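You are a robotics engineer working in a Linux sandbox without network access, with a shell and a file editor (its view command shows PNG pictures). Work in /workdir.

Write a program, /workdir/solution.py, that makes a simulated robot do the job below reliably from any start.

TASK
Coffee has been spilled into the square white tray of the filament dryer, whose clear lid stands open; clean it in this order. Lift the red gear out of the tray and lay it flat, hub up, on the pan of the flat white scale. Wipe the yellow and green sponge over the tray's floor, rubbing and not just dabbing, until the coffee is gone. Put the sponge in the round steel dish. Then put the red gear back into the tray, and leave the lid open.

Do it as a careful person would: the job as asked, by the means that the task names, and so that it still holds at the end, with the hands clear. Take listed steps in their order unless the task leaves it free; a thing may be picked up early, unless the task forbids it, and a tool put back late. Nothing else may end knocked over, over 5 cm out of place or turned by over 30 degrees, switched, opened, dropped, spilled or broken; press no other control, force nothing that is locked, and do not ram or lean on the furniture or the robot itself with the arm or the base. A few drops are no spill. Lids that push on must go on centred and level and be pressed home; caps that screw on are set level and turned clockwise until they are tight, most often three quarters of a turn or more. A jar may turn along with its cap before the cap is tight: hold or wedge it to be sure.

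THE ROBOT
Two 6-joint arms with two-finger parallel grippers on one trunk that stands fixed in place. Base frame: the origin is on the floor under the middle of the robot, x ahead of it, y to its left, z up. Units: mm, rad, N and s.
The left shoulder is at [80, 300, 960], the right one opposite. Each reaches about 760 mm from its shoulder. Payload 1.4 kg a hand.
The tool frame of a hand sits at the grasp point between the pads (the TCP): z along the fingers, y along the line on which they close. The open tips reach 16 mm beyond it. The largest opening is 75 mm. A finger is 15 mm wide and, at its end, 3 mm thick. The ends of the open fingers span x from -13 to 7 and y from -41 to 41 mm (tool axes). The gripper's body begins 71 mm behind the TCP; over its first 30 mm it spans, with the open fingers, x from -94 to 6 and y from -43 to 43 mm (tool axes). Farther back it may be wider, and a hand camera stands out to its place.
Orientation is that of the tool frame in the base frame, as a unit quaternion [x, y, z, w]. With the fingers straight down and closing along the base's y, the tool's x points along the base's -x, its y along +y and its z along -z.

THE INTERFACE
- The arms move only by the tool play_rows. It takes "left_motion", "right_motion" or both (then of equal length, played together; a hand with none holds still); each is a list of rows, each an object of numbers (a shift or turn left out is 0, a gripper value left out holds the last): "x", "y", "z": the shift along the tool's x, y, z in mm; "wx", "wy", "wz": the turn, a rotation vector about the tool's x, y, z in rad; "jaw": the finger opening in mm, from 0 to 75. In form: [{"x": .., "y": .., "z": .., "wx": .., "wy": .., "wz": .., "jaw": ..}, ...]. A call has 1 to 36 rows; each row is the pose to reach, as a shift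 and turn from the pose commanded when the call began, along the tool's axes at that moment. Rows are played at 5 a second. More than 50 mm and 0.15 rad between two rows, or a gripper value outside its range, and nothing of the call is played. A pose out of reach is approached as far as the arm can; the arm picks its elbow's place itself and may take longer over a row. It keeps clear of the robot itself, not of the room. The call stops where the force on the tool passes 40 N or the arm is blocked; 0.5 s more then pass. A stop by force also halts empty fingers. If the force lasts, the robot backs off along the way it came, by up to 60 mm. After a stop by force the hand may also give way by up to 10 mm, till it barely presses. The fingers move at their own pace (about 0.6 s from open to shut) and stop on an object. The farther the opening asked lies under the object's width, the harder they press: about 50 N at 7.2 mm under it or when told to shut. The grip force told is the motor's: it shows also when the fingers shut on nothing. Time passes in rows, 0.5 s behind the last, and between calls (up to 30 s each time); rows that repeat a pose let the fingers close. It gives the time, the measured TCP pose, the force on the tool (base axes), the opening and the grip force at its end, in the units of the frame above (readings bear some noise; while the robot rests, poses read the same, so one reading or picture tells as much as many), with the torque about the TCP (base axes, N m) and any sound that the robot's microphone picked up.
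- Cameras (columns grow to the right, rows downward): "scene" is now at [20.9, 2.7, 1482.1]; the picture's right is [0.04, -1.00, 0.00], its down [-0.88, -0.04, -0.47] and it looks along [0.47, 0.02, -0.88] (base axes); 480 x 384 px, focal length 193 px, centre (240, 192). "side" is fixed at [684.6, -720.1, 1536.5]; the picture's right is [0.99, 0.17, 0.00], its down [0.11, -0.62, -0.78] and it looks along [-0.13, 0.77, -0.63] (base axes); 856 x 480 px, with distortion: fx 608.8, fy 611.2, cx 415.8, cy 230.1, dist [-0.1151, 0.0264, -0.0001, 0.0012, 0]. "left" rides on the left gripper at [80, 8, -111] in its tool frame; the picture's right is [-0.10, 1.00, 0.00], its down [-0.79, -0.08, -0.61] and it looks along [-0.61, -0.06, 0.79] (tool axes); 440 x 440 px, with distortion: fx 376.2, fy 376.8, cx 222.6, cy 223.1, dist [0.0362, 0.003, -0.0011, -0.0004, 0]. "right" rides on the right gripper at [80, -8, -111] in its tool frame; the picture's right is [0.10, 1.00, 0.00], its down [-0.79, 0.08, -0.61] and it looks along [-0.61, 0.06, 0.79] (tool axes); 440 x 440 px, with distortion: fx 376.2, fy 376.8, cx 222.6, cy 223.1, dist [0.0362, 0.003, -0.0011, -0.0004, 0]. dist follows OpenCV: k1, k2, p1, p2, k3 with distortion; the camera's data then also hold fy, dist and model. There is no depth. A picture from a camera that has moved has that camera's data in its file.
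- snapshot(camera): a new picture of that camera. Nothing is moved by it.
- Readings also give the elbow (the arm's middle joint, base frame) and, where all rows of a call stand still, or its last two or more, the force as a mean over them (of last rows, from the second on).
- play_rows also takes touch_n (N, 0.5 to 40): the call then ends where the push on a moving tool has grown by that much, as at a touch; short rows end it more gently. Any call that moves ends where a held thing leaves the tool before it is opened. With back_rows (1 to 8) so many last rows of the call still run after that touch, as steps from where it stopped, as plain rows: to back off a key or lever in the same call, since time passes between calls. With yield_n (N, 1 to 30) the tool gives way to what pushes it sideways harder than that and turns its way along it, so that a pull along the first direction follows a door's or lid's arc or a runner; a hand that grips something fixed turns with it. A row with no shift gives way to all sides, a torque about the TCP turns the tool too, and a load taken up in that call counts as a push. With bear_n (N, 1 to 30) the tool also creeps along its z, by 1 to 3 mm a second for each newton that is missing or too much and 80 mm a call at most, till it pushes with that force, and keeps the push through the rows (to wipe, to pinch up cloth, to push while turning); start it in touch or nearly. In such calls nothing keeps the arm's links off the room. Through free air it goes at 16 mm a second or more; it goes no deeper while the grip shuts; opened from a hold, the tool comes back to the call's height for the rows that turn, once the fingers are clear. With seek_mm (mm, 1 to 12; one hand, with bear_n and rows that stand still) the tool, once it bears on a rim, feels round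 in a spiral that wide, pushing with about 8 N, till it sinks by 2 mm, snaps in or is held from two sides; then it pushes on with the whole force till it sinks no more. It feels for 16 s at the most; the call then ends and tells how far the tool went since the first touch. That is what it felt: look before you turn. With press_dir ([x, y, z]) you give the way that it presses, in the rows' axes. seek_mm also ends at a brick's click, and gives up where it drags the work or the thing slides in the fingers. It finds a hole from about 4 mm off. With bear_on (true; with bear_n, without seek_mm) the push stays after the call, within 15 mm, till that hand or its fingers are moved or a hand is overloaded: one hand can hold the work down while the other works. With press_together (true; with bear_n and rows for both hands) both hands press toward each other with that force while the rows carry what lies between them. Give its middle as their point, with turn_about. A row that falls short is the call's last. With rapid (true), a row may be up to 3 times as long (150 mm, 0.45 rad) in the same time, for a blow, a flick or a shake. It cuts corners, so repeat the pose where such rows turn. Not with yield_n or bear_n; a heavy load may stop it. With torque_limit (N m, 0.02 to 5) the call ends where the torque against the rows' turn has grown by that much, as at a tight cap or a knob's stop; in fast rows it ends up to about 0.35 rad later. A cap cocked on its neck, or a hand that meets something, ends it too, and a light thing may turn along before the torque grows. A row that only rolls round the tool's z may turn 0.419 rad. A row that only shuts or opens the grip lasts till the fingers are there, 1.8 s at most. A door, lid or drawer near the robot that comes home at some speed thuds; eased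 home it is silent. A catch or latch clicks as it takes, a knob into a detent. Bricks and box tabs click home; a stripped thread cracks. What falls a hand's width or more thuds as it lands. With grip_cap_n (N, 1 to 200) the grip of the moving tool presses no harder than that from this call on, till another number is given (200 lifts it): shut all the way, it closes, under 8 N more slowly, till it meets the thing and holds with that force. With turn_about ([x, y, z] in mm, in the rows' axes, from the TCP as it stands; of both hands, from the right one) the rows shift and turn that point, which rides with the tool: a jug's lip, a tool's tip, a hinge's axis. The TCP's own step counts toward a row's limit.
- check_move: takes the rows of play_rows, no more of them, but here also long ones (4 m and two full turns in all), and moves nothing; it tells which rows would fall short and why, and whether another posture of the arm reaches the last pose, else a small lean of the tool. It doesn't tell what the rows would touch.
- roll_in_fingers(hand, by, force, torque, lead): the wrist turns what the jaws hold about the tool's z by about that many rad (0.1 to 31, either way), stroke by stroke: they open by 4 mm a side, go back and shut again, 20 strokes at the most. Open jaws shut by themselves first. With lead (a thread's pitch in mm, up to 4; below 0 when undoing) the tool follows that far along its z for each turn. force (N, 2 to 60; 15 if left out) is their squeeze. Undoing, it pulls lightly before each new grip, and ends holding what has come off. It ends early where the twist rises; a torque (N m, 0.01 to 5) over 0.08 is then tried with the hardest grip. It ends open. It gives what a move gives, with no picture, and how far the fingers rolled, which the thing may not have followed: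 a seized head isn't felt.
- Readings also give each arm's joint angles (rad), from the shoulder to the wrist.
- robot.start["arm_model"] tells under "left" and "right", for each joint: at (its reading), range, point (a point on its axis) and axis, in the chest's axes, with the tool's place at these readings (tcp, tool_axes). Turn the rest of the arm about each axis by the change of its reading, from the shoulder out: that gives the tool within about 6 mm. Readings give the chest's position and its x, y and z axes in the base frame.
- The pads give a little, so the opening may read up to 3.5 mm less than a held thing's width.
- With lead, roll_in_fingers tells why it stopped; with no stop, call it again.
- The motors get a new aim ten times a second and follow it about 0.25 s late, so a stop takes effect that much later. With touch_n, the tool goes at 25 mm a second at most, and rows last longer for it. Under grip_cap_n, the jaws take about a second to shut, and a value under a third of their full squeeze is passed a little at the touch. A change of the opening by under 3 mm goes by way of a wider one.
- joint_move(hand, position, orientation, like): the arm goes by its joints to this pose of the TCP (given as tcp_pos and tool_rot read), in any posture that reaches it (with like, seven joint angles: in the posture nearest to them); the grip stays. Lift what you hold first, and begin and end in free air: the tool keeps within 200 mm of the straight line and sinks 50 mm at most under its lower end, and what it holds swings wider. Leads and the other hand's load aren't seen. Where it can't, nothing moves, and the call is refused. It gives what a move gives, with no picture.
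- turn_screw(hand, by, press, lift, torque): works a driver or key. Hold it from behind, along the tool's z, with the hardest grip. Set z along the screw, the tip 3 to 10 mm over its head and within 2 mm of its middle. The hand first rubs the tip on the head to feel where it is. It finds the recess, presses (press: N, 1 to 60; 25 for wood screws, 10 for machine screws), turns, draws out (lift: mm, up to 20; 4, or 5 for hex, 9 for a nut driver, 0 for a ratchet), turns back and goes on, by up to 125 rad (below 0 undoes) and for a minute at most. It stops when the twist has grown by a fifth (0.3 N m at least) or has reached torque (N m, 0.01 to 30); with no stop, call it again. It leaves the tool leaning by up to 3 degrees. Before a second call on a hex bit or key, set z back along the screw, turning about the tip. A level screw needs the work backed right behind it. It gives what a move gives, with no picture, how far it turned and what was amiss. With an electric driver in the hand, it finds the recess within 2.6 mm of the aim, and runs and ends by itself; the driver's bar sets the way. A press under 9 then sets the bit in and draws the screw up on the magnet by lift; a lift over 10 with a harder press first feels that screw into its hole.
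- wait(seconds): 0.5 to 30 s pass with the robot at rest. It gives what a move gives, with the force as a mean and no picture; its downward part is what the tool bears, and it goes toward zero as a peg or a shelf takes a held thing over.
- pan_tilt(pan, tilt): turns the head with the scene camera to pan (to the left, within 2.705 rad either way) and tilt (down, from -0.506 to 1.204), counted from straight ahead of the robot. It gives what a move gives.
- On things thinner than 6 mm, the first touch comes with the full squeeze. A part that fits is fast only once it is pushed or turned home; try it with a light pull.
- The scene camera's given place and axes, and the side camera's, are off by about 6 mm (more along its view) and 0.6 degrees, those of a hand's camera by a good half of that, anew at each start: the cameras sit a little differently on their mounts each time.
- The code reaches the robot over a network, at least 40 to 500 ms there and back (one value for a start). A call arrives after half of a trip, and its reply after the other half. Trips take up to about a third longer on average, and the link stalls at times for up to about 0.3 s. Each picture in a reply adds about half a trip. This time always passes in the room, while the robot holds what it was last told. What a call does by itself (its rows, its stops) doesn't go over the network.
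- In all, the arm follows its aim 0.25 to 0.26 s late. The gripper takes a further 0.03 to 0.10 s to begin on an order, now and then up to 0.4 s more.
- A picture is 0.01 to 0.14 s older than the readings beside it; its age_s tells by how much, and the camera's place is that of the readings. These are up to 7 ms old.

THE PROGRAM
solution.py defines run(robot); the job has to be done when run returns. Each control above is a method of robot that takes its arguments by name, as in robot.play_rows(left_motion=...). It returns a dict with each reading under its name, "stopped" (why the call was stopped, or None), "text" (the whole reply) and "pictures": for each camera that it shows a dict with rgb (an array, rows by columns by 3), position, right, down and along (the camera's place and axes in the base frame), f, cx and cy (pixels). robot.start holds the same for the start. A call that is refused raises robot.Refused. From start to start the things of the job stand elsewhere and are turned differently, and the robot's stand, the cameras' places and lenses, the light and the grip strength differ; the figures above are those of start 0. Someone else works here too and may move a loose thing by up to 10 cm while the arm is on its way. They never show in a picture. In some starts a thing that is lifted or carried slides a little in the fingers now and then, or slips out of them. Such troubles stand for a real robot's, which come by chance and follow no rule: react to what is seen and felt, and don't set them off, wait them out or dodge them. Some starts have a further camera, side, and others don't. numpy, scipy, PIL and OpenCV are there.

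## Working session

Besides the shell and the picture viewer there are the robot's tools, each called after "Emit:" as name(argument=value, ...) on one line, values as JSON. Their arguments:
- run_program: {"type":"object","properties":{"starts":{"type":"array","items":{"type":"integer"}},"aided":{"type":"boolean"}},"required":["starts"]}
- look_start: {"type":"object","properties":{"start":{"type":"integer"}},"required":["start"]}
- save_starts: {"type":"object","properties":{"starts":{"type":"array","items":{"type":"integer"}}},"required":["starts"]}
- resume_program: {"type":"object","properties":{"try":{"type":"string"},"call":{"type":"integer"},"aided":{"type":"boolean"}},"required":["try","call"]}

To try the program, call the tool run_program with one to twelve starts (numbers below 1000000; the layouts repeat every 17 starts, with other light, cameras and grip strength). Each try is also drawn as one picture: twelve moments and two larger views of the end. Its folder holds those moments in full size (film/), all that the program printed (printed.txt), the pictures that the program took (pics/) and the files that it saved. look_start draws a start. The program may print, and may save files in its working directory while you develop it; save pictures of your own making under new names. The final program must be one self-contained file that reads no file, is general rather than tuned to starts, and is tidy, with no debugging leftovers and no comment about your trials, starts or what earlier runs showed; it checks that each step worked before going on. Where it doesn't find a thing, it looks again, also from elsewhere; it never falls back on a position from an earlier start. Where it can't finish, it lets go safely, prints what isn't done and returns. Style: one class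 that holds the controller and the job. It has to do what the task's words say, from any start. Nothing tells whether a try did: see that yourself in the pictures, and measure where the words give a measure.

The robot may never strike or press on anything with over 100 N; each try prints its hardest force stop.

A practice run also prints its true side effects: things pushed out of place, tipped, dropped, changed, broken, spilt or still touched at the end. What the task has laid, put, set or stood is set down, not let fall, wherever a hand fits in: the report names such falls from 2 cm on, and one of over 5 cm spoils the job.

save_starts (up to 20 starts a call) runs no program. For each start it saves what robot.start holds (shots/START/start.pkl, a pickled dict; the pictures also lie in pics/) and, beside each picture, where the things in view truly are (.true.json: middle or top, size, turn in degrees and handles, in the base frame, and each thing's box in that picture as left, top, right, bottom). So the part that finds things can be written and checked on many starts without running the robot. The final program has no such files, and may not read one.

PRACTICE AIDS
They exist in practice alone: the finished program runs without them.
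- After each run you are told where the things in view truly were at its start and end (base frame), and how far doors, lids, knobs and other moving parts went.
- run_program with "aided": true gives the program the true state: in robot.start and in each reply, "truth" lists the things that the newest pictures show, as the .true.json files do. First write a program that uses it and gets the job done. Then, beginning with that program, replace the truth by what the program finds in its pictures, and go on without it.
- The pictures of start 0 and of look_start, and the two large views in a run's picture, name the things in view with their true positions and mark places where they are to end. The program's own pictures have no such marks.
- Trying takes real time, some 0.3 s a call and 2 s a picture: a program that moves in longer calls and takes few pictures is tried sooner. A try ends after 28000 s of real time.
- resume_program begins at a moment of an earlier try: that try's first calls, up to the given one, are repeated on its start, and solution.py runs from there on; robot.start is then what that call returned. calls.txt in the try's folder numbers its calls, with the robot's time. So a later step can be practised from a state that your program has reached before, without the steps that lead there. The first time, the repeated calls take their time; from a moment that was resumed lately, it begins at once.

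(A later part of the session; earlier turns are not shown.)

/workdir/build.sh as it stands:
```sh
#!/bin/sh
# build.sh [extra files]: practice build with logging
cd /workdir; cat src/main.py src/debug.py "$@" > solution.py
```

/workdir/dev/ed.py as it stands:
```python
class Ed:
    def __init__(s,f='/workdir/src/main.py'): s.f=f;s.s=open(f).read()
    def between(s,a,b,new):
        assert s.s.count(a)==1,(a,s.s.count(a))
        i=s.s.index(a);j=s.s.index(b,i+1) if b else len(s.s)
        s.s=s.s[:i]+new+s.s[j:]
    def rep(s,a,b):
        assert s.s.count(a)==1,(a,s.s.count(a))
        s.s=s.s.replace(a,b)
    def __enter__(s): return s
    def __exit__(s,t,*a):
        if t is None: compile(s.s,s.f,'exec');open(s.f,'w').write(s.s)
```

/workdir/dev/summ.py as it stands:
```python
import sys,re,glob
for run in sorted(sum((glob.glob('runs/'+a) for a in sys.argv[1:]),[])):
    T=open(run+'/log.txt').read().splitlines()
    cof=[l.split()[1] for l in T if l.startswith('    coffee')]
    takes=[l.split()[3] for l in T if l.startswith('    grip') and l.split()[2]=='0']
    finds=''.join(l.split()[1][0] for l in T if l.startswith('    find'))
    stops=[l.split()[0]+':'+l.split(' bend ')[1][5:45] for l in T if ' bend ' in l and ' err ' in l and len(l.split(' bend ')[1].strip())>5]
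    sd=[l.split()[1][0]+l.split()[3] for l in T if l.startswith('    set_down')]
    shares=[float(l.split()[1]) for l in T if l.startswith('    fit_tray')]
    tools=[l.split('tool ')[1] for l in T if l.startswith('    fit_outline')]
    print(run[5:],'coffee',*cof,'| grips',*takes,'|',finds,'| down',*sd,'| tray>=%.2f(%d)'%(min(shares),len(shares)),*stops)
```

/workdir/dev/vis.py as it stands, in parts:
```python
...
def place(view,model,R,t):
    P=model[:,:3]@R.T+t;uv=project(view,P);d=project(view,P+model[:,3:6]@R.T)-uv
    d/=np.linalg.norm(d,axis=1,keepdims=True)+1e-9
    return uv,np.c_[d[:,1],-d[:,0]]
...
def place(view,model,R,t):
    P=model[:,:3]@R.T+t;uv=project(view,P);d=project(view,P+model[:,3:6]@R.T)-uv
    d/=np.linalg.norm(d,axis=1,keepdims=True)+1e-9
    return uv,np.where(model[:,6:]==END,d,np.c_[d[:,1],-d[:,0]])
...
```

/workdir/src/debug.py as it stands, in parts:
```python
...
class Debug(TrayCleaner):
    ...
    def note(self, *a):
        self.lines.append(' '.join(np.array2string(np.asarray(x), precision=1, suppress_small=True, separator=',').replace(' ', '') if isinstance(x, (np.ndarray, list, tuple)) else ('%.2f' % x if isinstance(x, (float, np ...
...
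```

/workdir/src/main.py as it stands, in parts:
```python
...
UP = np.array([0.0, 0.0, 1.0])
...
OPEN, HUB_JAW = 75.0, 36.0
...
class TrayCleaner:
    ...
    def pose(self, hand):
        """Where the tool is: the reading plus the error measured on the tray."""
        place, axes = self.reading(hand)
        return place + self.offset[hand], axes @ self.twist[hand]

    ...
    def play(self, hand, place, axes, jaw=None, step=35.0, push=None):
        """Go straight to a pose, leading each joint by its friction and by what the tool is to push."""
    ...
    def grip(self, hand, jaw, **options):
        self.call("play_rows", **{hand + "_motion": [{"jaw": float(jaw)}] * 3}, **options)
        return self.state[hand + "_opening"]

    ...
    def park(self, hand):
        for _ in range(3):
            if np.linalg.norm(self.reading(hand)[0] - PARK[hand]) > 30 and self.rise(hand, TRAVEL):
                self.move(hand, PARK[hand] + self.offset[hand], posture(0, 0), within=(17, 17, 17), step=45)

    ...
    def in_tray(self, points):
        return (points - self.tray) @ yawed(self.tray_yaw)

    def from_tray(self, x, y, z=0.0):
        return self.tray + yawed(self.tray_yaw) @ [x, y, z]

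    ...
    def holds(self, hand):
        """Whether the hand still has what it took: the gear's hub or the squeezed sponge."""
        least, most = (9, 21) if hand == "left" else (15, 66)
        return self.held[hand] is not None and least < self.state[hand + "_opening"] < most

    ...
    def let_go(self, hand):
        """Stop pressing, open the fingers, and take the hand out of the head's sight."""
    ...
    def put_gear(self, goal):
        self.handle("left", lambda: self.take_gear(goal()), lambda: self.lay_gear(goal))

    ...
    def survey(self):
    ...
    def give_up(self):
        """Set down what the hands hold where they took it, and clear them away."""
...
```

Emit:
run_program(starts=[30021,30028,30045,30044,30048,30062])

```text
start 30021: the program ran to its end; ended at 183 s after 123 calls; force stops 0; side effects: none; picture: runs/023_start30021/film.png
truly, at the start (base frame, mm): printed gear middle [601.0, 99.0, 818.0], turned -45.0 degrees; parts scale pan top [426.0, 151.0, 778.0], turned -45.0 degrees; sponge middle [531.0, -153.0, 776.0]; marble dish middle [700.0, -225.0, 781.0], turned 123.0 degrees; dryer chamber top [601.0, 35.0, 809.0], turned -45.0 degrees; printed bearing block middle [431.0, 346.0, 771.0], turned -45.0 degrees; print key middle [554.0, 378.0, 790.0], slid to -0.0 (shut 0.0, open 2.0); parts scale middle [414.0, 138.0, 769.0], turned -45.0 degrees; printer stop key middle [579.0, 353.0, 790.0], slid to -0.0 (shut 0.0, open 2.0); build plate middle [559.0, 488.0, 847.0], turned -45.0 degrees; filament spool middle [286.0, 499.0, 782.0], turned -25.0 degrees; bed carriage middle [559.0, 488.0, 836.0], slid to 0.0 (shut 0.0, open 130.0); parts scale tare button middle [392.0, 38.0, 779.0],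 slid to -0.0 (shut 0.0, open 2.0); glue stick middle [378.0, 612.0, 808.0], turned -45.0 degrees; filament printer middle [624.0, 522.0, 943.0], turned -45.0 degrees; print head middle [601.0, 531.0, 1017.0], slid to 0.0 (shut -60.0, open 60.0)
truly, at the end (base frame, mm): printed gear middle [606.0, 61.0, 818.0], turned -43.0 degrees; parts scale pan top [426.0, 151.0, 778.0], turned -45.0 degrees; sponge middle [699.0, -228.0, 790.0]; marble dish middle [700.0, -225.0, 781.0], turned 123.0 degrees; dryer chamber top [601.0, 35.0, 809.0], turned -45.0 degrees; printed bearing block middle [431.0, 346.0, 771.0], turned -45.0 degrees; filament spool middle [286.0, 499.0, 782.0], turned -25.0 degrees; parts scale middle [414.0, 138.0, 769.0], turned -45.0 degrees; build plate middle [559.0, 488.0, 847.0], turned -45.0 degrees; bed carriage middle [559.0, 488.0, 836.0], slid to 0.0 (shut 0.0, open 130.0); glue stick middle [378.0, 612.0, 808.0], turned -45.0 degrees; parts scale tare button middle [392.0, 38.0, 779.0], slid to -0.0 (shut 0.0, open 2.0); print head middle [601.0, 531.0, 1017.0], slid to 0.0 (shut -60.0, open 60.0); print head cable middle [632.0, 456.0, 1094.0]; filament tube middle [582.0, 548.0, 1114.0]; printer gantry middle [611.0, 572.0, 1027.0], slid to 0.0 (shut 0.0, open 135.0)
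truly, parts that move: print key slides from 0 (shut) to 2 (open) mm: -0 at the start, -0 to -0 on the way, -0 at the end; printer stop key slides from 0 (shut) to 2 (open) mm: -0 at the start, -0 to -0 on the way, -0 at the end; bed carriage slides from 0 (shut) to 130 (open) mm: 0 at the start, 0 to 0 on the way, 0 at the end; parts scale tare button slides from 0 (shut) to 2 (open) mm: -0 at the start, -0 to -0 on the way, -0 at the end; print head slides from -60 (shut) to 60 (open) mm: 0 at the start, 0 to 0 on the way, 0 at the end; printer switch turns from -12 (shut) to 12 (open) degrees: -12 at the start, -12 to -12 on the way, -12 at the end; filament dryer lid turns from 0 (shut) to 105 (open) degrees: 105 at the start, 105 to 105 on the way, 105 at the end; turntable switch turns from -12 (shut) to 12 (open) degrees: -12 at the start, -12 to -12 on the way, -12 at the end
All steps are done.

start 30028: the program ran to its end; ended at 216 s after 120 calls; force stops 0; side effects: sponge was let fall 2 cm into its place; picture: runs/023_start30028/film.png
truly, at the start (base frame, mm): printed gear middle [636.0, 134.0, 818.0], turned -45.0 degrees; parts scale pan top [462.0, 186.0, 778.0], turned -45.0 degrees; sponge middle [646.0, -194.0, 776.0]; marble dish middle [795.0, -107.0, 781.0], turned 125.0 degrees; dryer chamber top [636.0, 71.0, 809.0], turned -45.0 degrees; parts scale tare button middle [427.0, 74.0, 779.0], slid to -0.0 (shut 0.0, open 2.0); parts scale middle [449.0, 173.0, 769.0], turned -45.0 degrees; filament dryer switch middle [517.0, 51.0, 785.0], turned to -12.0 degrees (shut -12.0, open 12.0); printed bearing block middle [467.0, 382.0, 771.0], turned -45.0 degrees
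truly, at the end (base frame, mm): printed gear middle [643.0, 100.0, 818.0], turned -41.0 degrees; parts scale pan top [462.0, 186.0, 778.0], turned -45.0 degrees; sponge middle [794.0, -113.0, 790.0]; marble dish middle [795.0, -107.0, 781.0], turned 125.0 degrees; dryer chamber top [636.0, 71.0, 809.0], turned -45.0 degrees; printed bearing block middle [467.0, 382.0, 771.0], turned -45.0 degrees; filament spool middle [322.0, 534.0, 782.0], turned -25.0 degrees; parts scale middle [449.0, 173.0, 769.0], turned -45.0 degrees; parts scale tare button middle [427.0, 74.0, 779.0], slid to -0.0 (shut 0.0, open 2.0); print key middle [590.0, 413.0, 790.0], slid to -0.0 (shut 0.0, open 2.0); printer stop key middle [614.0, 388.0, 790.0], slid to -0.0 (shut 0.0, open 2.0); glue stick middle [414.0, 647.0, 808.0], turned -45.0 degrees; build plate middle [594.0, 523.0, 847.0], turned -45.0 degrees; bed carriage middle [594.0, 523.0, 836.0], slid to 0.0 (shut 0.0, open 130.0); print head middle [637.0, 566.0, 1017.0], slid to 0.0 (shut -60.0, open 60.0); print head cable middle [667.0, 492.0, 1094.0]
truly, parts that move: parts scale tare button slides from 0 (shut) to 2 (open) mm: -0 at the start, -0 to -0 on the way, -0 at the end; filament dryer switch turns from -12 (shut) to 12 (open) degrees: -12 at the start, -12 to -12 on the way, -12 at the end; print key slides from 0 (shut) to 2 (open) mm: -0 at the start, -0 to -0 on the way, -0 at the end; printer stop key slides from 0 (shut) to 2 (open) mm: -0 at the start, -0 to -0 on the way, -0 at the end; bed carriage slides from 0 (shut) to 130 (open) mm: 0 at the start, 0 to 0 on the way, 0 at the end; print head slides from -60 (shut) to 60 (open) mm: 0 at the start, 0 to 0 on the way, 0 at the end; filament dryer lid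 turns from 0 (shut) to 105 (open) degrees: 105 at the start, 105 to 105 on the way, 105 at the end; turntable switch turns from -12 (shut) to 12 (open) degrees: -12 at the start, -12 to -12 on the way, -12 at the end
All steps are done.

start 30045: the program ran to its end; ended at 184 s after 120 calls; force stops 0; side effects: none; picture: runs/023_start30045/film.png
truly, at the start (base frame, mm): printed gear middle [636.0, 134.0, 818.0], turned -45.0 degrees; parts scale pan top [462.0, 186.0, 778.0], turned -45.0 degrees; sponge middle [646.0, -194.0, 776.0]; marble dish middle [795.0, -107.0, 781.0], turned 125.0 degrees; dryer chamber top [636.0, 71.0, 809.0], turned -45.0 degrees; printed bearing block middle [467.0, 382.0, 771.0], turned -45.0 degrees; parts scale middle [449.0, 173.0, 769.0], turned -45.0 degrees; print key middle [590.0, 413.0, 790.0], slid to -0.0 (shut 0.0, open 2.0); parts scale tare button middle [427.0, 74.0, 779.0], slid to -0.0 (shut 0.0, open 2.0); printer stop key middle [614.0, 388.0, 790.0], slid to -0.0 (shut 0.0, open 2.0); filament spool middle [322.0, 534.0, 782.0], turned -25.0 degrees; filament dryer switch middle [517.0, 51.0, 785.0], turned to -12.0 degrees (shut -12.0, open 12.0); build plate middle [594.0, 523.0, 847.0], turned -45.0 degrees; bed carriage middle [594.0, 523.0, 836.0], slid to 0.0 (shut 0.0, open 130.0); filament dryer middle [636.0, 71.0, 802.0], turned -45.0 degrees; glue stick middle [414.0, 647.0, 808.0], turned -45.0 degrees
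truly, at the end (base frame, mm): printed gear middle [642.0, 99.0, 818.0], turned -40.0 degrees; parts scale pan top [462.0, 186.0, 778.0], turned -45.0 degrees; sponge middle [794.0, -117.0, 790.0]; marble dish middle [795.0, -107.0, 781.0], turned 125.0 degrees; dryer chamber top [636.0, 71.0, 809.0], turned -45.0 degrees; printed bearing block middle [467.0, 382.0, 771.0], turned -45.0 degrees; filament spool middle [322.0, 534.0, 782.0], turned -25.0 degrees; parts scale middle [449.0, 173.0, 769.0], turned -45.0 degrees; parts scale tare button middle [427.0, 74.0, 779.0], slid to -0.0 (shut 0.0, open 2.0); print key middle [590.0, 413.0, 790.0], slid to -0.0 (shut 0.0, open 2.0); printer stop key middle [614.0, 388.0, 790.0], slid to -0.0 (shut 0.0, open 2.0); build plate middle [594.0, 523.0, 847.0], turned -45.0 degrees; glue stick middle [414.0, 647.0, 808.0], turned -45.0 degrees; bed carriage middle [594.0, 523.0, 836.0], slid to 0.0 (shut 0.0, open 130.0); filament dryer switch middle [517.0, 51.0, 785.0], turned to -12.0 degrees (shut -12.0, open 12.0); print head middle [637.0, 566.0, 1017.0], slid to 0.0 (shut -60.0, open 60.0)
truly, parts that move: print key slides from 0 (shut) to 2 (open) mm: -0 at the start, -0 to -0 on the way, -0 at the end; parts scale tare button slides from 0 (shut) to 2 (open) mm: -0 at the start, -0 to -0 on the way, -0 at the end; printer stop key slides from 0 (shut) to 2 (open) mm: -0 at the start, -0 to -0 on the way, -0 at the end; filament dryer switch turns from -12 (shut) to 12 (open) degrees: -12 at the start, -12 to -12 on the way, -12 at the end; bed carriage slides from 0 (shut) to 130 (open) mm: 0 at the start, 0 to 0 on the way, 0 at the end; print head slides from -60 (shut) to 60 (open) mm: 0 at the start, 0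 to 0 on the way, 0 at the end; filament dryer lid turns from 0 (shut) to 105 (open) degrees: 105 at the start, 105 to 105 on the way, 105 at the end; turntable switch turns from -12 (shut) to 12 (open) degrees: -12 at the start, -12 to -12 on the way, -12 at the end
All steps are done.

start 30044: the program ran to its end; ended at 207 s after 119 calls; force stops 0; side effects: none; picture: runs/023_start30044/film.png
truly, at the start (base frame, mm): printed gear middle [601.0, 99.0, 818.0], turned -45.0 degrees; parts scale pan top [426.0, 151.0, 778.0], turned -45.0 degrees; sponge middle [571.0, -183.0, 776.0]; marble dish middle [786.0, -133.0, 781.0], turned 134.0 degrees; dryer chamber top [601.0, 35.0, 809.0], turned -45.0 degrees; printed bearing block middle [431.0, 346.0, 771.0], turned -45.0 degrees; parts scale middle [414.0, 138.0, 769.0], turned -45.0 degrees; print key middle [554.0, 378.0, 790.0], slid to -0.0 (shut 0.0, open 2.0); printer stop key middle [579.0, 353.0, 790.0], slid to -0.0 (shut 0.0, open 2.0); build plate middle [559.0, 488.0, 847.0], turned -45.0 degrees; filament spool middle [286.0, 499.0, 782.0], turned -25.0 degrees; bed carriage middle [559.0, 488.0, 836.0], slid to 0.0 (shut 0.0, open 130.0); parts scale tare button middle [392.0, 38.0, 779.0], slid to -0.0 (shut 0.0, open 2.0); glue stick middle [378.0, 612.0, 808.0], turned -45.0 degrees; filament printer middle [624.0, 522.0, 943.0], turned -45.0 degrees; print head middle [601.0, 531.0, 1017.0], slid to 0.0 (shut -60.0, open 60.0)
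truly, at the end (base frame, mm): printed gear middle [601.0, 60.0, 818.0], turned -42.0 degrees; parts scale pan top [426.0, 151.0, 778.0], turned -45.0 degrees; sponge middle [788.0, -135.0, 790.0]; marble dish middle [786.0, -133.0, 781.0], turned 134.0 degrees; dryer chamber top [601.0, 35.0, 809.0], turned -45.0 degrees; printed bearing block middle [431.0, 346.0, 771.0], turned -45.0 degrees; filament spool middle [286.0, 499.0, 782.0], turned -25.0 degrees; parts scale middle [414.0, 138.0, 769.0], turned -45.0 degrees; build plate middle [559.0, 488.0, 847.0], turned -45.0 degrees; bed carriage middle [559.0, 488.0, 836.0], slid to 0.0 (shut 0.0, open 130.0); glue stick middle [378.0, 612.0, 808.0], turned -45.0 degrees; parts scale tare button middle [392.0, 38.0, 779.0], slid to -0.0 (shut 0.0, open 2.0); print head middle [601.0, 531.0, 1017.0], slid to 0.0 (shut -60.0, open 60.0); print head cable middle [632.0, 456.0, 1094.0]; filament tube middle [582.0, 548.0, 1114.0]; printer gantry middle [611.0, 572.0, 1027.0], slid to 0.0 (shut 0.0, open 135.0)
truly, parts that move: print key slides from 0 (shut) to 2 (open) mm: -0 at the start, -0 to -0 on the way, -0 at the end; printer stop key slides from 0 (shut) to 2 (open) mm: -0 at the start, -0 to -0 on the way, -0 at the end; bed carriage slides from 0 (shut) to 130 (open) mm: 0 at the start, 0 to 0 on the way, 0 at the end; parts scale tare button slides from 0 (shut) to 2 (open) mm: -0 at the start, -0 to -0 on the way, -0 at the end; print head slides from -60 (shut) to 60 (open) mm: 0 at the start, 0 to 0 on the way, 0 at the end; printer switch turns from -12 (shut) to 12 (open) degrees: -12 at the start, -12 to -12 on the way, -12 at the end; filament dryer lid turns from 0 (shut) to 105 (open) degrees: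 105 at the start, 105 to 105 on the way, 105 at the end; turntable switch turns from -12 (shut) to 12 (open) degrees: -12 at the start, -12 to -12 on the way, -12 at the end
All steps are done.

start 30048: the program ran to its end; ended at 198 s after 131 calls; force stops 0; side effects: none; picture: runs/023_start30048/film.png
truly, at the start (base frame, mm): printed gear middle [601.0, 99.0, 818.0], turned -45.0 degrees; parts scale pan top [426.0, 151.0, 778.0], turned -45.0 degrees; sponge middle [537.0, -141.0, 776.0]; marble dish middle [758.0, -161.0, 781.0], turned -159.0 degrees; dryer chamber top [601.0, 35.0, 809.0], turned -45.0 degrees; parts scale tare button middle [392.0, 38.0, 779.0], slid to -0.0 (shut 0.0, open 2.0); parts scale middle [414.0, 138.0, 769.0], turned -45.0 degrees; filament dryer switch middle [482.0, 15.0, 785.0], turned to -12.0 degrees (shut -12.0, open 12.0); printed bearing block middle [431.0, 346.0, 771.0], turned -45.0 degrees; filament dryer middle [601.0, 35.0, 802.0], turned -45.0 degrees
truly, at the end (base frame, mm): printed gear middle [608.0, 64.0, 818.0], turned -41.0 degrees; parts scale pan top [426.0, 151.0, 778.0], turned -45.0 degrees; sponge middle [765.0, -157.0, 790.0]; marble dish middle [758.0, -161.0, 781.0], turned -159.0 degrees; dryer chamber top [601.0, 35.0, 809.0], turned -45.0 degrees; printed bearing block middle [431.0, 346.0, 771.0], turned -45.0 degrees; filament spool middle [286.0, 499.0, 782.0], turned -25.0 degrees; parts scale middle [414.0, 138.0, 769.0], turned -45.0 degrees; build plate middle [559.0, 488.0, 847.0], turned -45.0 degrees; bed carriage middle [559.0, 488.0, 836.0], slid to 0.0 (shut 0.0, open 130.0); glue stick middle [378.0, 612.0, 808.0], turned -45.0 degrees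; parts scale tare button middle [392.0, 38.0, 779.0], slid to -0.0 (shut 0.0, open 2.0); print head middle [601.0, 531.0, 1017.0], slid to 0.0 (shut -60.0, open 60.0); print head cable middle [632.0, 456.0, 1094.0]; filament tube middle [582.0, 548.0, 1114.0]; printer gantry middle [611.0, 572.0, 1027.0], slid to 0.0 (shut 0.0, open 135.0)
truly, parts that move: parts scale tare button slides from 0 (shut) to 2 (open) mm: -0 at the start, -0 to -0 on the way, -0 at the end; filament dryer switch turns from -12 (shut) to 12 (open) degrees: -12 at the start, -12 to -12 on the way, -12 at the end; bed carriage slides from 0 (shut) to 130 (open) mm: 0 at the start, 0 to 0 on the way, 0 at the end; print head slides from -60 (shut) to 60 (open) mm: 0 at the start, 0 to 0 on the way, 0 at the end; printer switch turns from -12 (shut) to 12 (open) degrees: -12 at the start, -12 to -12 on the way, -12 at the end; print key slides from 0 (shut) to 2 (open) mm: -0 at the start, -0 to -0 on the way, -0 at the end; printer stop key slides from 0 (shut) to 2 (open) mm: -0 at the start, -0 to -0 on the way, -0 at the end; filament dryer lid turns from 0 (shut) to 105 (open) degrees: 105 at the start, 105 to 105 on the way, 105 at the end
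All steps are done.

start 30062: the program ran to its end; ended at 219 s after 119 calls; force stops 0; side effects: none; picture: runs/023_start30062/film.png
truly, at the start (base frame, mm): printed gear middle [636.0, 134.0, 818.0], turned -45.0 degrees; parts scale pan top [462.0, 186.0, 778.0], turned -45.0 degrees; sponge middle [646.0, -194.0, 776.0]; marble dish middle [795.0, -107.0, 781.0], turned 125.0 degrees; dryer chamber top [636.0, 71.0, 809.0], turned -45.0 degrees; printed bearing block middle [467.0, 382.0, 771.0], turned -45.0 degrees; parts scale middle [449.0, 173.0, 769.0], turned -45.0 degrees; parts scale tare button middle [427.0, 74.0, 779.0], slid to -0.0 (shut 0.0, open 2.0); printer stop key middle [614.0, 388.0, 790.0], slid to -0.0 (shut 0.0, open 2.0); filament spool middle [322.0, 534.0, 782.0], turned -25.0 degrees; build plate middle [594.0, 523.0, 847.0], turned -45.0 degrees; bed carriage middle [594.0, 523.0, 836.0], slid to 0.0 (shut 0.0, open 130.0); filament dryer middle [636.0, 71.0, 802.0], turned -45.0 degrees; glue stick middle [414.0, 647.0, 808.0], turned -45.0 degrees; filament dryer lid middle [738.0, 172.0, 940.0], turned to 105.0 degrees (shut 0.0, open 105.0); filament printer middle [659.0, 557.0, 943.0], turned -45.0 degrees
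truly, at the end (base frame, mm): printed gear middle [641.0, 103.0, 818.0], turned -41.0 degrees; parts scale pan top [462.0, 186.0, 778.0], turned -45.0 degrees; sponge middle [794.0, -109.0, 790.0]; marble dish middle [795.0, -107.0, 781.0], turned 125.0 degrees; dryer chamber top [636.0, 71.0, 809.0], turned -45.0 degrees; printed bearing block middle [467.0, 382.0, 771.0], turned -45.0 degrees; filament spool middle [322.0, 534.0, 782.0], turned -25.0 degrees; parts scale middle [449.0, 173.0, 769.0], turned -45.0 degrees; parts scale tare button middle [427.0, 74.0, 779.0], slid to -0.0 (shut 0.0, open 2.0); glue stick middle [414.0, 647.0, 808.0], turned -45.0 degrees; build plate middle [594.0, 523.0, 847.0], turned -45.0 degrees; bed carriage middle [594.0, 523.0, 836.0], slid to 0.0 (shut 0.0, open 130.0); print head middle [637.0, 566.0, 1017.0], slid to 0.0 (shut -60.0, open 60.0); print head cable middle [667.0, 492.0, 1094.0]; filament tube middle [617.0, 584.0, 1114.0]
truly, parts that move: parts scale tare button slides from 0 (shut) to 2 (open) mm: -0 at the start, -0 to -0 on the way, -0 at the end; printer stop key slides from 0 (shut) to 2 (open) mm: -0 at the start, -0 to -0 on the way, -0 at the end; bed carriage slides from 0 (shut) to 130 (open) mm: 0 at the start, 0 to 0 on the way, 0 at the end; filament dryer lid turns from 0 (shut) to 105 (open) degrees: 105 at the start, 105 to 105 on the way, 105 at the end; print head slides from -60 (shut) to 60 (open) mm: 0 at the start, 0 to 0 on the way, 0 at the end; print key slides from 0 (shut) to 2 (open) mm: -0 at the start, -0 to -0 on the way, -0 at the end; filament dryer switch turns from -12 (shut) to 12 (open) degrees: -12 at the start, -12 to -12 on the way, -12 at the end; turntable plate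 turns from 0 (shut) to 360 (open) degrees: 0 at the start, 0 to 0 on the way, 0 at the end
All steps are done.
```

```bash
cd /workdir; cp src/main.py src/main_v6.py; python dev/summ.py '023*'; for r in runs/023_*; do echo $r; grep -B4 '^    grip [0-9]* 0 1[45]' $r/log.txt | grep -v snap | cut -c1-150; done; grep -n -A22 'coffee 0' runs/023_start30028/log.txt | cut -c1-190; grep -A22 'coffee 0' runs/023_start30045/log.txt | cut -c1-190
```

```text
023_start30021 coffee 298 0 | grips 14.60 41.80 14.60 | tsdgsggssggsg | down T-1.30 T6.39 T1.16 | tray>=0.74(3)
023_start30028 coffee 323 0 | grips 14.60 40.10 14.70 | tsdgsggssggsg | down T-0.76 T1.26 T-0.31 | tray>=0.73(3)
023_start30044 coffee 298 0 | grips 14.60 41.40 15.00 | tsdgsggssggsg | down T0.15 T2.18 T0.16 | tray>=0.71(3)
023_start30045 coffee 301 0 | grips 14.70 42.80 15.00 | tsdgsggssggsg | down T0.42 T-1.76 T-0.42 | tray>=0.72(3)
023_start30048 coffee 300 0 | grips 14.60 44.60 14.70 | tsdgsggssgggsg | down T-1.88 T13.45 T-0.49 | tray>=0.73(3)
023_start30062 coffee 299 0 | grips 14.50 40.10 14.60 | tsdgsggssggsg | down T-1.57 T-0.43 T-0.97 | tray>=0.74(3)
runs/023_start30021
28 35.6s l take_gear<put_gear to [609.,103.,839.] d 9.00 err [-0.9,-0.6,0.1] 0.20 F [6.4,-2.8,0.1] jaw 36.10 0.20 bend 0.68 
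29 37.0s l bear_down<take_gear to [608.,102.,839.] d 0.00 err [-2.4,1.,-2.6] 0.80 F [-2.8,0.3,2.5] jaw 36.10 0.10 bend 0.67 
    measure [610.7,99.4,809.6] [-0.2,0.,0.] 0.36 tool [6.5,1.3,26.6]
    grip 31 0 14.60 29.00 [606.5,103.4,836.6] 
--
106 161.1s l take_gear<put_gear to [437.,150.,802.] d 10.00 err [1.1,0.3,2.3] 0.40 F [0.3,1.4,3.5] jaw 36.60 0.00 bend 1.88 
107 162.5s l bear_down<take_gear to [438.,150.,804.] d 0.00 err [-0.1,0.1,-0.3] 0.20 F [-0.5,1.2,2.6] jaw 36.60 0.10 bend 1.88 
    measure [442.4,144.7,775.4] [0.6,0.3,-0.] 0.83 tool [7.5,-0.9,28.5]
    grip 109 0 14.60 29.70 [438.2,149.8,804.4] 
runs/023_start30028
27 41.9s l take_gear<put_gear to [634.,143.,836.] d 13.00 err [-0.4,-1.,-0.2] 0.30 F [-1.7,1.4,1.5] jaw 35.80 0.30 bend 0.57 
28 43.5s l bear_down<take_gear to [633.,142.,835.] d 0.00 err [-0.2,0.3,-0.6] 0.20 F [1.6,0.,3.4] jaw 35.80 0.20 bend 0.56 
    measure None
    grip 30 0 14.60 33.30 [633.9,141.7,834.8] 
--
103 190.2s l take_gear<put_gear to [466.,187.,801.] d 9.00 err [1.7,-0.6,0.7] 0.40 F [0.5,0.9,2.9] jaw 35.40 0.30 bend 1.84 
104 191.8s l bear_down<take_gear to [468.,186.,802.] d 0.00 err [-0.2,0.3,-0.4] 0.10 F [-2.4,0.8,3.6] jaw 35.40 0.10 bend 1.84 
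    measure [473.8,183.2,775.] [0.7,0.2,0.] 0.96 tool [10.9,-0.1,25.2]
    grip 106 0 14.70 33.10 [468.4,186.3,801.6] 
runs/023_start30044
27 40.6s l take_gear<put_gear to [592.,112.,837.] d 12.00 err [0.,-1.2,3.2] 0.30 F [5.1,-1.3,0.1] jaw 36.00 0.00 bend 0.59 
28 42.2s l bear_down<take_gear to [592.,111.,840.] d 0.00 err [-1.8,0.8,-3.8] 0.60 F [-6.9,2.5,1.3] jaw 36.00 0.10 bend 0.59 
    measure None
    grip 30 0 14.60 28.90 [590.1,111.2,836.6] 
--
102 181.6s l take_gear<put_gear to [424.,156.,804.] d 9.00 err [-0.3,0.6,0.2] 0.50 F [-1.7,0.3,1.8] jaw 35.50 0.00 bend 1.82 
103 183.2s l bear_down<take_gear to [423.,157.,804.] d 0.00 err [-0.5,0.9,-0.7] 0.50 F [-1.7,0.9,3.3] jaw 35.50 0.10 bend 1.81 
    measure [426.9,153.4,776.3] [0.4,0.4,0.] 0.90 tool [7.,0.,26.4]
    grip 105 0 15.00 28.70 [423.2,157.4,803.2] 
runs/023_start30045
28 36.5s l take_gear<put_gear to [639.,152.,836.] d 8.00 err [-0.,-1.6,-0.5] 0.30 F [1.5,0.1,1.6] jaw 36.00 0.10 bend 0.59 
29 37.9s l bear_down<take_gear to [639.,150.,836.] d 0.00 err [0.,0.1,-0.7] 0.20 F [2.5,1.,4.1] jaw 36.00 0.00 bend 0.60 
    measure None
    grip 31 0 14.70 34.90 [640.2,150.1,834.9] 
--
103 163.2s l take_gear<put_gear to [476.,179.,802.] d 11.00 err [0.2,0.2,0.7] 0.30 F [0.5,-0.7,2.3] jaw 35.50 0.10 bend 1.82 
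104 164.7s l bear_down<take_gear to [476.,180.,803.] d 0.00 err [-0.5,0.,-0.5] 0.30 F [-4.1,1.8,4.] jaw 35.50 0.00 bend 1.82 
    measure [481.8,175.7,775.7] [0.4,-0.,-0.] 0.99 tool [10.4,-0.6,25.3]
    grip 106 0 15.00 33.00 [475.9,179.6,802.3] 
runs/023_start30048
27 35.6s l take_gear<put_gear to [595.,96.,836.] d 13.00 err [1.4,0.2,2.2] 0.40 F [1.9,-0.2,-0.2] jaw 35.80 0.00 bend 0.66 
28 37.0s l bear_down<take_gear to [597.,96.,839.] d 0.00 err [-2.5,1.,-3.8] 0.80 F [3.8,-0.5,3.8] jaw 35.80 0.20 bend 0.65 
    measure [600.7,93.6,808.] [0.,-0.,0.] 0.26 tool [6.5,-0.5,27.]
    grip 30 0 14.60 32.10 [594.7,97.7,834.9] 
--
114 177.1s l take_gear<put_gear to [414.,97.,803.] d 10.00 err [1.1,-2.,0.7] 0.20 F [0.,-0.4,2.7] jaw 35.70 0.00 bend 1.83 
115 178.5s l bear_down<take_gear to [415.,95.,804.] d 0.00 err [-0.2,0.4,-0.3] 0.20 F [-2.9,1.3,4.3] jaw 35.70 0.10 bend 1.82 
    measure [418.7,92.,776.4] [0.,0.2,-0.] 0.90 tool [10.,0.1,25.6]
    grip 117 0 14.70 32.90 [415.4,95.,803.7] 
runs/023_start30062
27 43.3s l take_gear<put_gear to [647.,126.,834.] d 12.00 err [0.9,-0.5,2.] 0.40 F [6.2,-1.9,0.7] jaw 36.10 0.10 bend 0.52 
28 45.0s l bear_down<take_gear to [648.,126.,836.] d 0.00 err [-1.5,0.6,-1.2] 0.40 F [-1.2,0.6,2.8] jaw 36.10 0.30 bend 0.52 
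    measure None
    grip 30 0 14.50 33.40 [648.5,125.6,835.] 
--
102 191.5s l take_gear<put_gear to [473.,177.,801.] d 10.00 err [0.1,-1.6,1.1] 0.40 F [-0.2,-0.2,1.8] jaw 35.90 0.00 bend 1.87 
103 193.1s l bear_down<take_gear to [473.,176.,802.] d 0.00 err [-0.6,0.2,-0.4] 0.30 F [-2.7,0.,3.] jaw 35.90 0.00 bend 1.87 
    measure [478.9,173.9,775.] [0.7,0.2,0.] 0.89 tool [11.3,1.3,25.2]
    grip 105 0 14.60 33.30 [473.3,176.7,801.9] 
119:    coffee 0
120-81 156.5s l park<inspect_tray to [289.,327.,965.] d 351.00 err [-0.9,-1.5,1.3] 0.40 F [3.8,0.7,0.8] jaw 74.60 0.00 bend 1.62 
121-    best_pose 47.13 [769.4,-117.3,814.5] head 14.30 tilt 64.00 gap 7.00 bend 0.44
122-82 snap scene lay_sponge<put_sponge
123-    spot_dish [811.9,-104.2,772.]
124-83 snap right set_down<lay_sponge
125-84 160.8s r set_down<lay_sponge to [769.,-117.,830.] d 63.00 err [0.5,0.8,1.7] 0.20 F [-10.4,-2.9,1.2] jaw 37.20 7.50 bend 0.50 
126-85 162.8s r touch_down<set_down to [769.,-117.,814.] d 18.00 err [1.2,-1.4,0.6] 0.40 F [-10.3,-1.8,0.7] jaw 37.20 6.50 bend 0.42 
127-86 164.4s r touch_down<set_down to [769.,-117.,812.] d 3.00 err [0.3,1.7,3.3] 0.30 F [1.8,0.6,-0.6] jaw 37.20 7.40 bend 0.42 
128-87 snap right set_down<lay_sponge
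129-88 snap scene set_down<lay_sponge
130-    set_down True rest 1.26
131-89 166.9s r let_go<lay_sponge to [770.,-116.,816.] d 0.00 err [0.3,0.9,3.8] 0.10 F [-6.3,-1.8,0.3] jaw 37.20 6.80 bend 0.41 
132-    grip 90 75.00 75.00 0.00 [770.1,-114.5,819.7] 
133-91 170.8s r rise<park to [770.,-114.,890.] d 71.00 err [-2.4,0.6,-10.3] 1.80 F [-0.9,0.2,-1.1] jaw 75.00 0.00 bend 0.48 
134-92 172.6s r rise<park to [768.,-114.,890.] d 10.00 err [0.2,1.2,-2.3] 0.40 F [18.2,4.6,-1.8] jaw 75.00 0.10 bend 0.49 
135-93 176.4s r park<let_go to [326.,-339.,943.] d 499.00 err [0.5,-0.4,6.5] 0.10 F [0.1,-0.3,-0.7] jaw 75.00 0.00 bend 1.57 
136-94 snap scene find<nearest
137-    find sponge [802.6,-112.9,772.]
138-95 snap scene find<nearest
139-    find gear [473.2,180.8,778.]
140-    best_pose 73.62 [467.5,184.1,803.7] head -30.00 tilt 38.00 gap 63.36 bend 1.84
141-96 180.7s l take_gear<put_gear to [439.,201.,890.] d 211.00 err [1.,0.5,-2.2] 0.40 F [1.,-0.1,1.5] jaw 35.40 0.00 bend 1.84 
    coffee 0
82 136.1s l park<inspect_tray to [296.,333.,965.] d 352.00 err [1.9,-0.4,1.8] 0.20 F [2.6,-1.3,1.] jaw 74.80 0.00 bend 1.60 
    best_pose 47.48 [778.7,-115.5,814.5] head 14.29 tilt 64.00 gap 7.00 bend 0.46
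83 snap scene lay_sponge<put_sponge
    spot_dish [818.9,-106.7,772.]
84 snap right set_down<lay_sponge
85 139.6s r set_down<lay_sponge to [779.,-116.,830.] d 64.00 err [-1.4,-1.2,-3.5] 0.90 F [-8.7,-3.2,1.1] jaw 40.10 6.70 bend 0.51 
86 141.2s r touch_down<set_down to [779.,-116.,814.] d 13.00 err [-1.1,2.4,-1.] 0.50 F [-8.1,-2.,1.6] jaw 40.10 7.50 bend 0.45 
87 142.6s r touch_down<set_down to [779.,-116.,812.] d 3.00 err [-0.3,-0.9,0.2] 0.40 F [-0.6,0.2,1.8] jaw 40.10 6.50 bend 0.45 
88 snap right set_down<lay_sponge
89 snap scene set_down<lay_sponge
    set_down True rest -1.76
90 144.3s r let_go<lay_sponge to [778.,-116.,813.] d 0.00 err [-0.2,-0.2,-2.6] 0.40 F [-9.3,-1.9,1.8] jaw 40.10 7.10 bend 0.44 
    grip 91 75.00 74.90 0.10 [778.,-115.6,811.4] 
92 148.6s r rise<park to [778.,-116.,890.] d 79.00 err [-0.3,-1.9,-5.1] 0.90 F [5.8,2.8,-2.2] jaw 74.90 0.10 bend 0.50 
93 152.2s r park<let_go to [335.,-335.,944.] d 497.00 err [0.,1.8,4.4] 0.20 F [3.1,0.4,2.] jaw 74.90 0.00 bend 1.59 
94 snap scene find<nearest
    find sponge [815.,-117.2,772.]
95 snap scene find<nearest
    find gear [477.9,165.4,778.]
    best_pose 73.88 [472.1,168.6,803.7] head -29.00 tilt 38.00 gap 63.36 bend 1.83
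96 155.5s l take_gear<put_gear to [443.,185.,890.] d 221.00 err [1.6,0.5,-2.1] 0.50 F [0.,0.8,1.5] jaw 35.50 0.00 bend 1.82 
97 snap left follow_gear<take_gear
```

```bash
cd /workdir; python - <<'E'
import sys;sys.path.insert(0,'dev')
from ed import Ed
with Ed() as e:
    e.between('''    def touch_down''','''    def bear_down''','''    def relax(self, hand):
        """Stop pressing."""
        return self.play(hand, *self.pose(hand))

    def touch_down(self, hand, place, axes, depths):
        """Aim deeper and deeper under this pose till the tool stops following."""
        for depth in depths:
            if not self.play(hand, place - depth * UP, axes, step=8):
                return False
            if self.pose(hand)[0][2] - place[2] + depth > 6:
                return self.relax(hand)
        return True

''')
    e.between('''    def let_go''','''    def handle''','''    def let_go(self, hand):
        """Open the fingers, and take the hand out of the head's sight."""
        if not self.holds(hand):
            self.relax(hand)
        self.held[hand] = None
        self.grip(hand, HUB_JAW if hand == "left" else OPEN)
        self.park(hand)

''')
E
cat > src/e8.py <<'E'

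def experiment(c):
    # practice only: the gear at the extremes of the tray
    c.survey()
    for xy in ((42,45),(-57,-42),(32,57),(5,-40),(-57,57),(45,5),(-57,10),None):
        n=c.n;k=sum(l.startswith('    best_pose') for l in c.lines);c.note('####',xy)
        try: c.put_gear(c.on_pan if xy is None else lambda:c.from_tray(*xy));o='ok'
        except RuntimeError as e: o=str(e);c.give_up()
        print(xy,o,'calls',c.n-n,'tries',sum(l.startswith('    best_pose') for l in c.lines)-k,'at',c.in_tray(c.gear)[:2].round())
E
./build.sh src/e8.py
```

```text
(no output)
```

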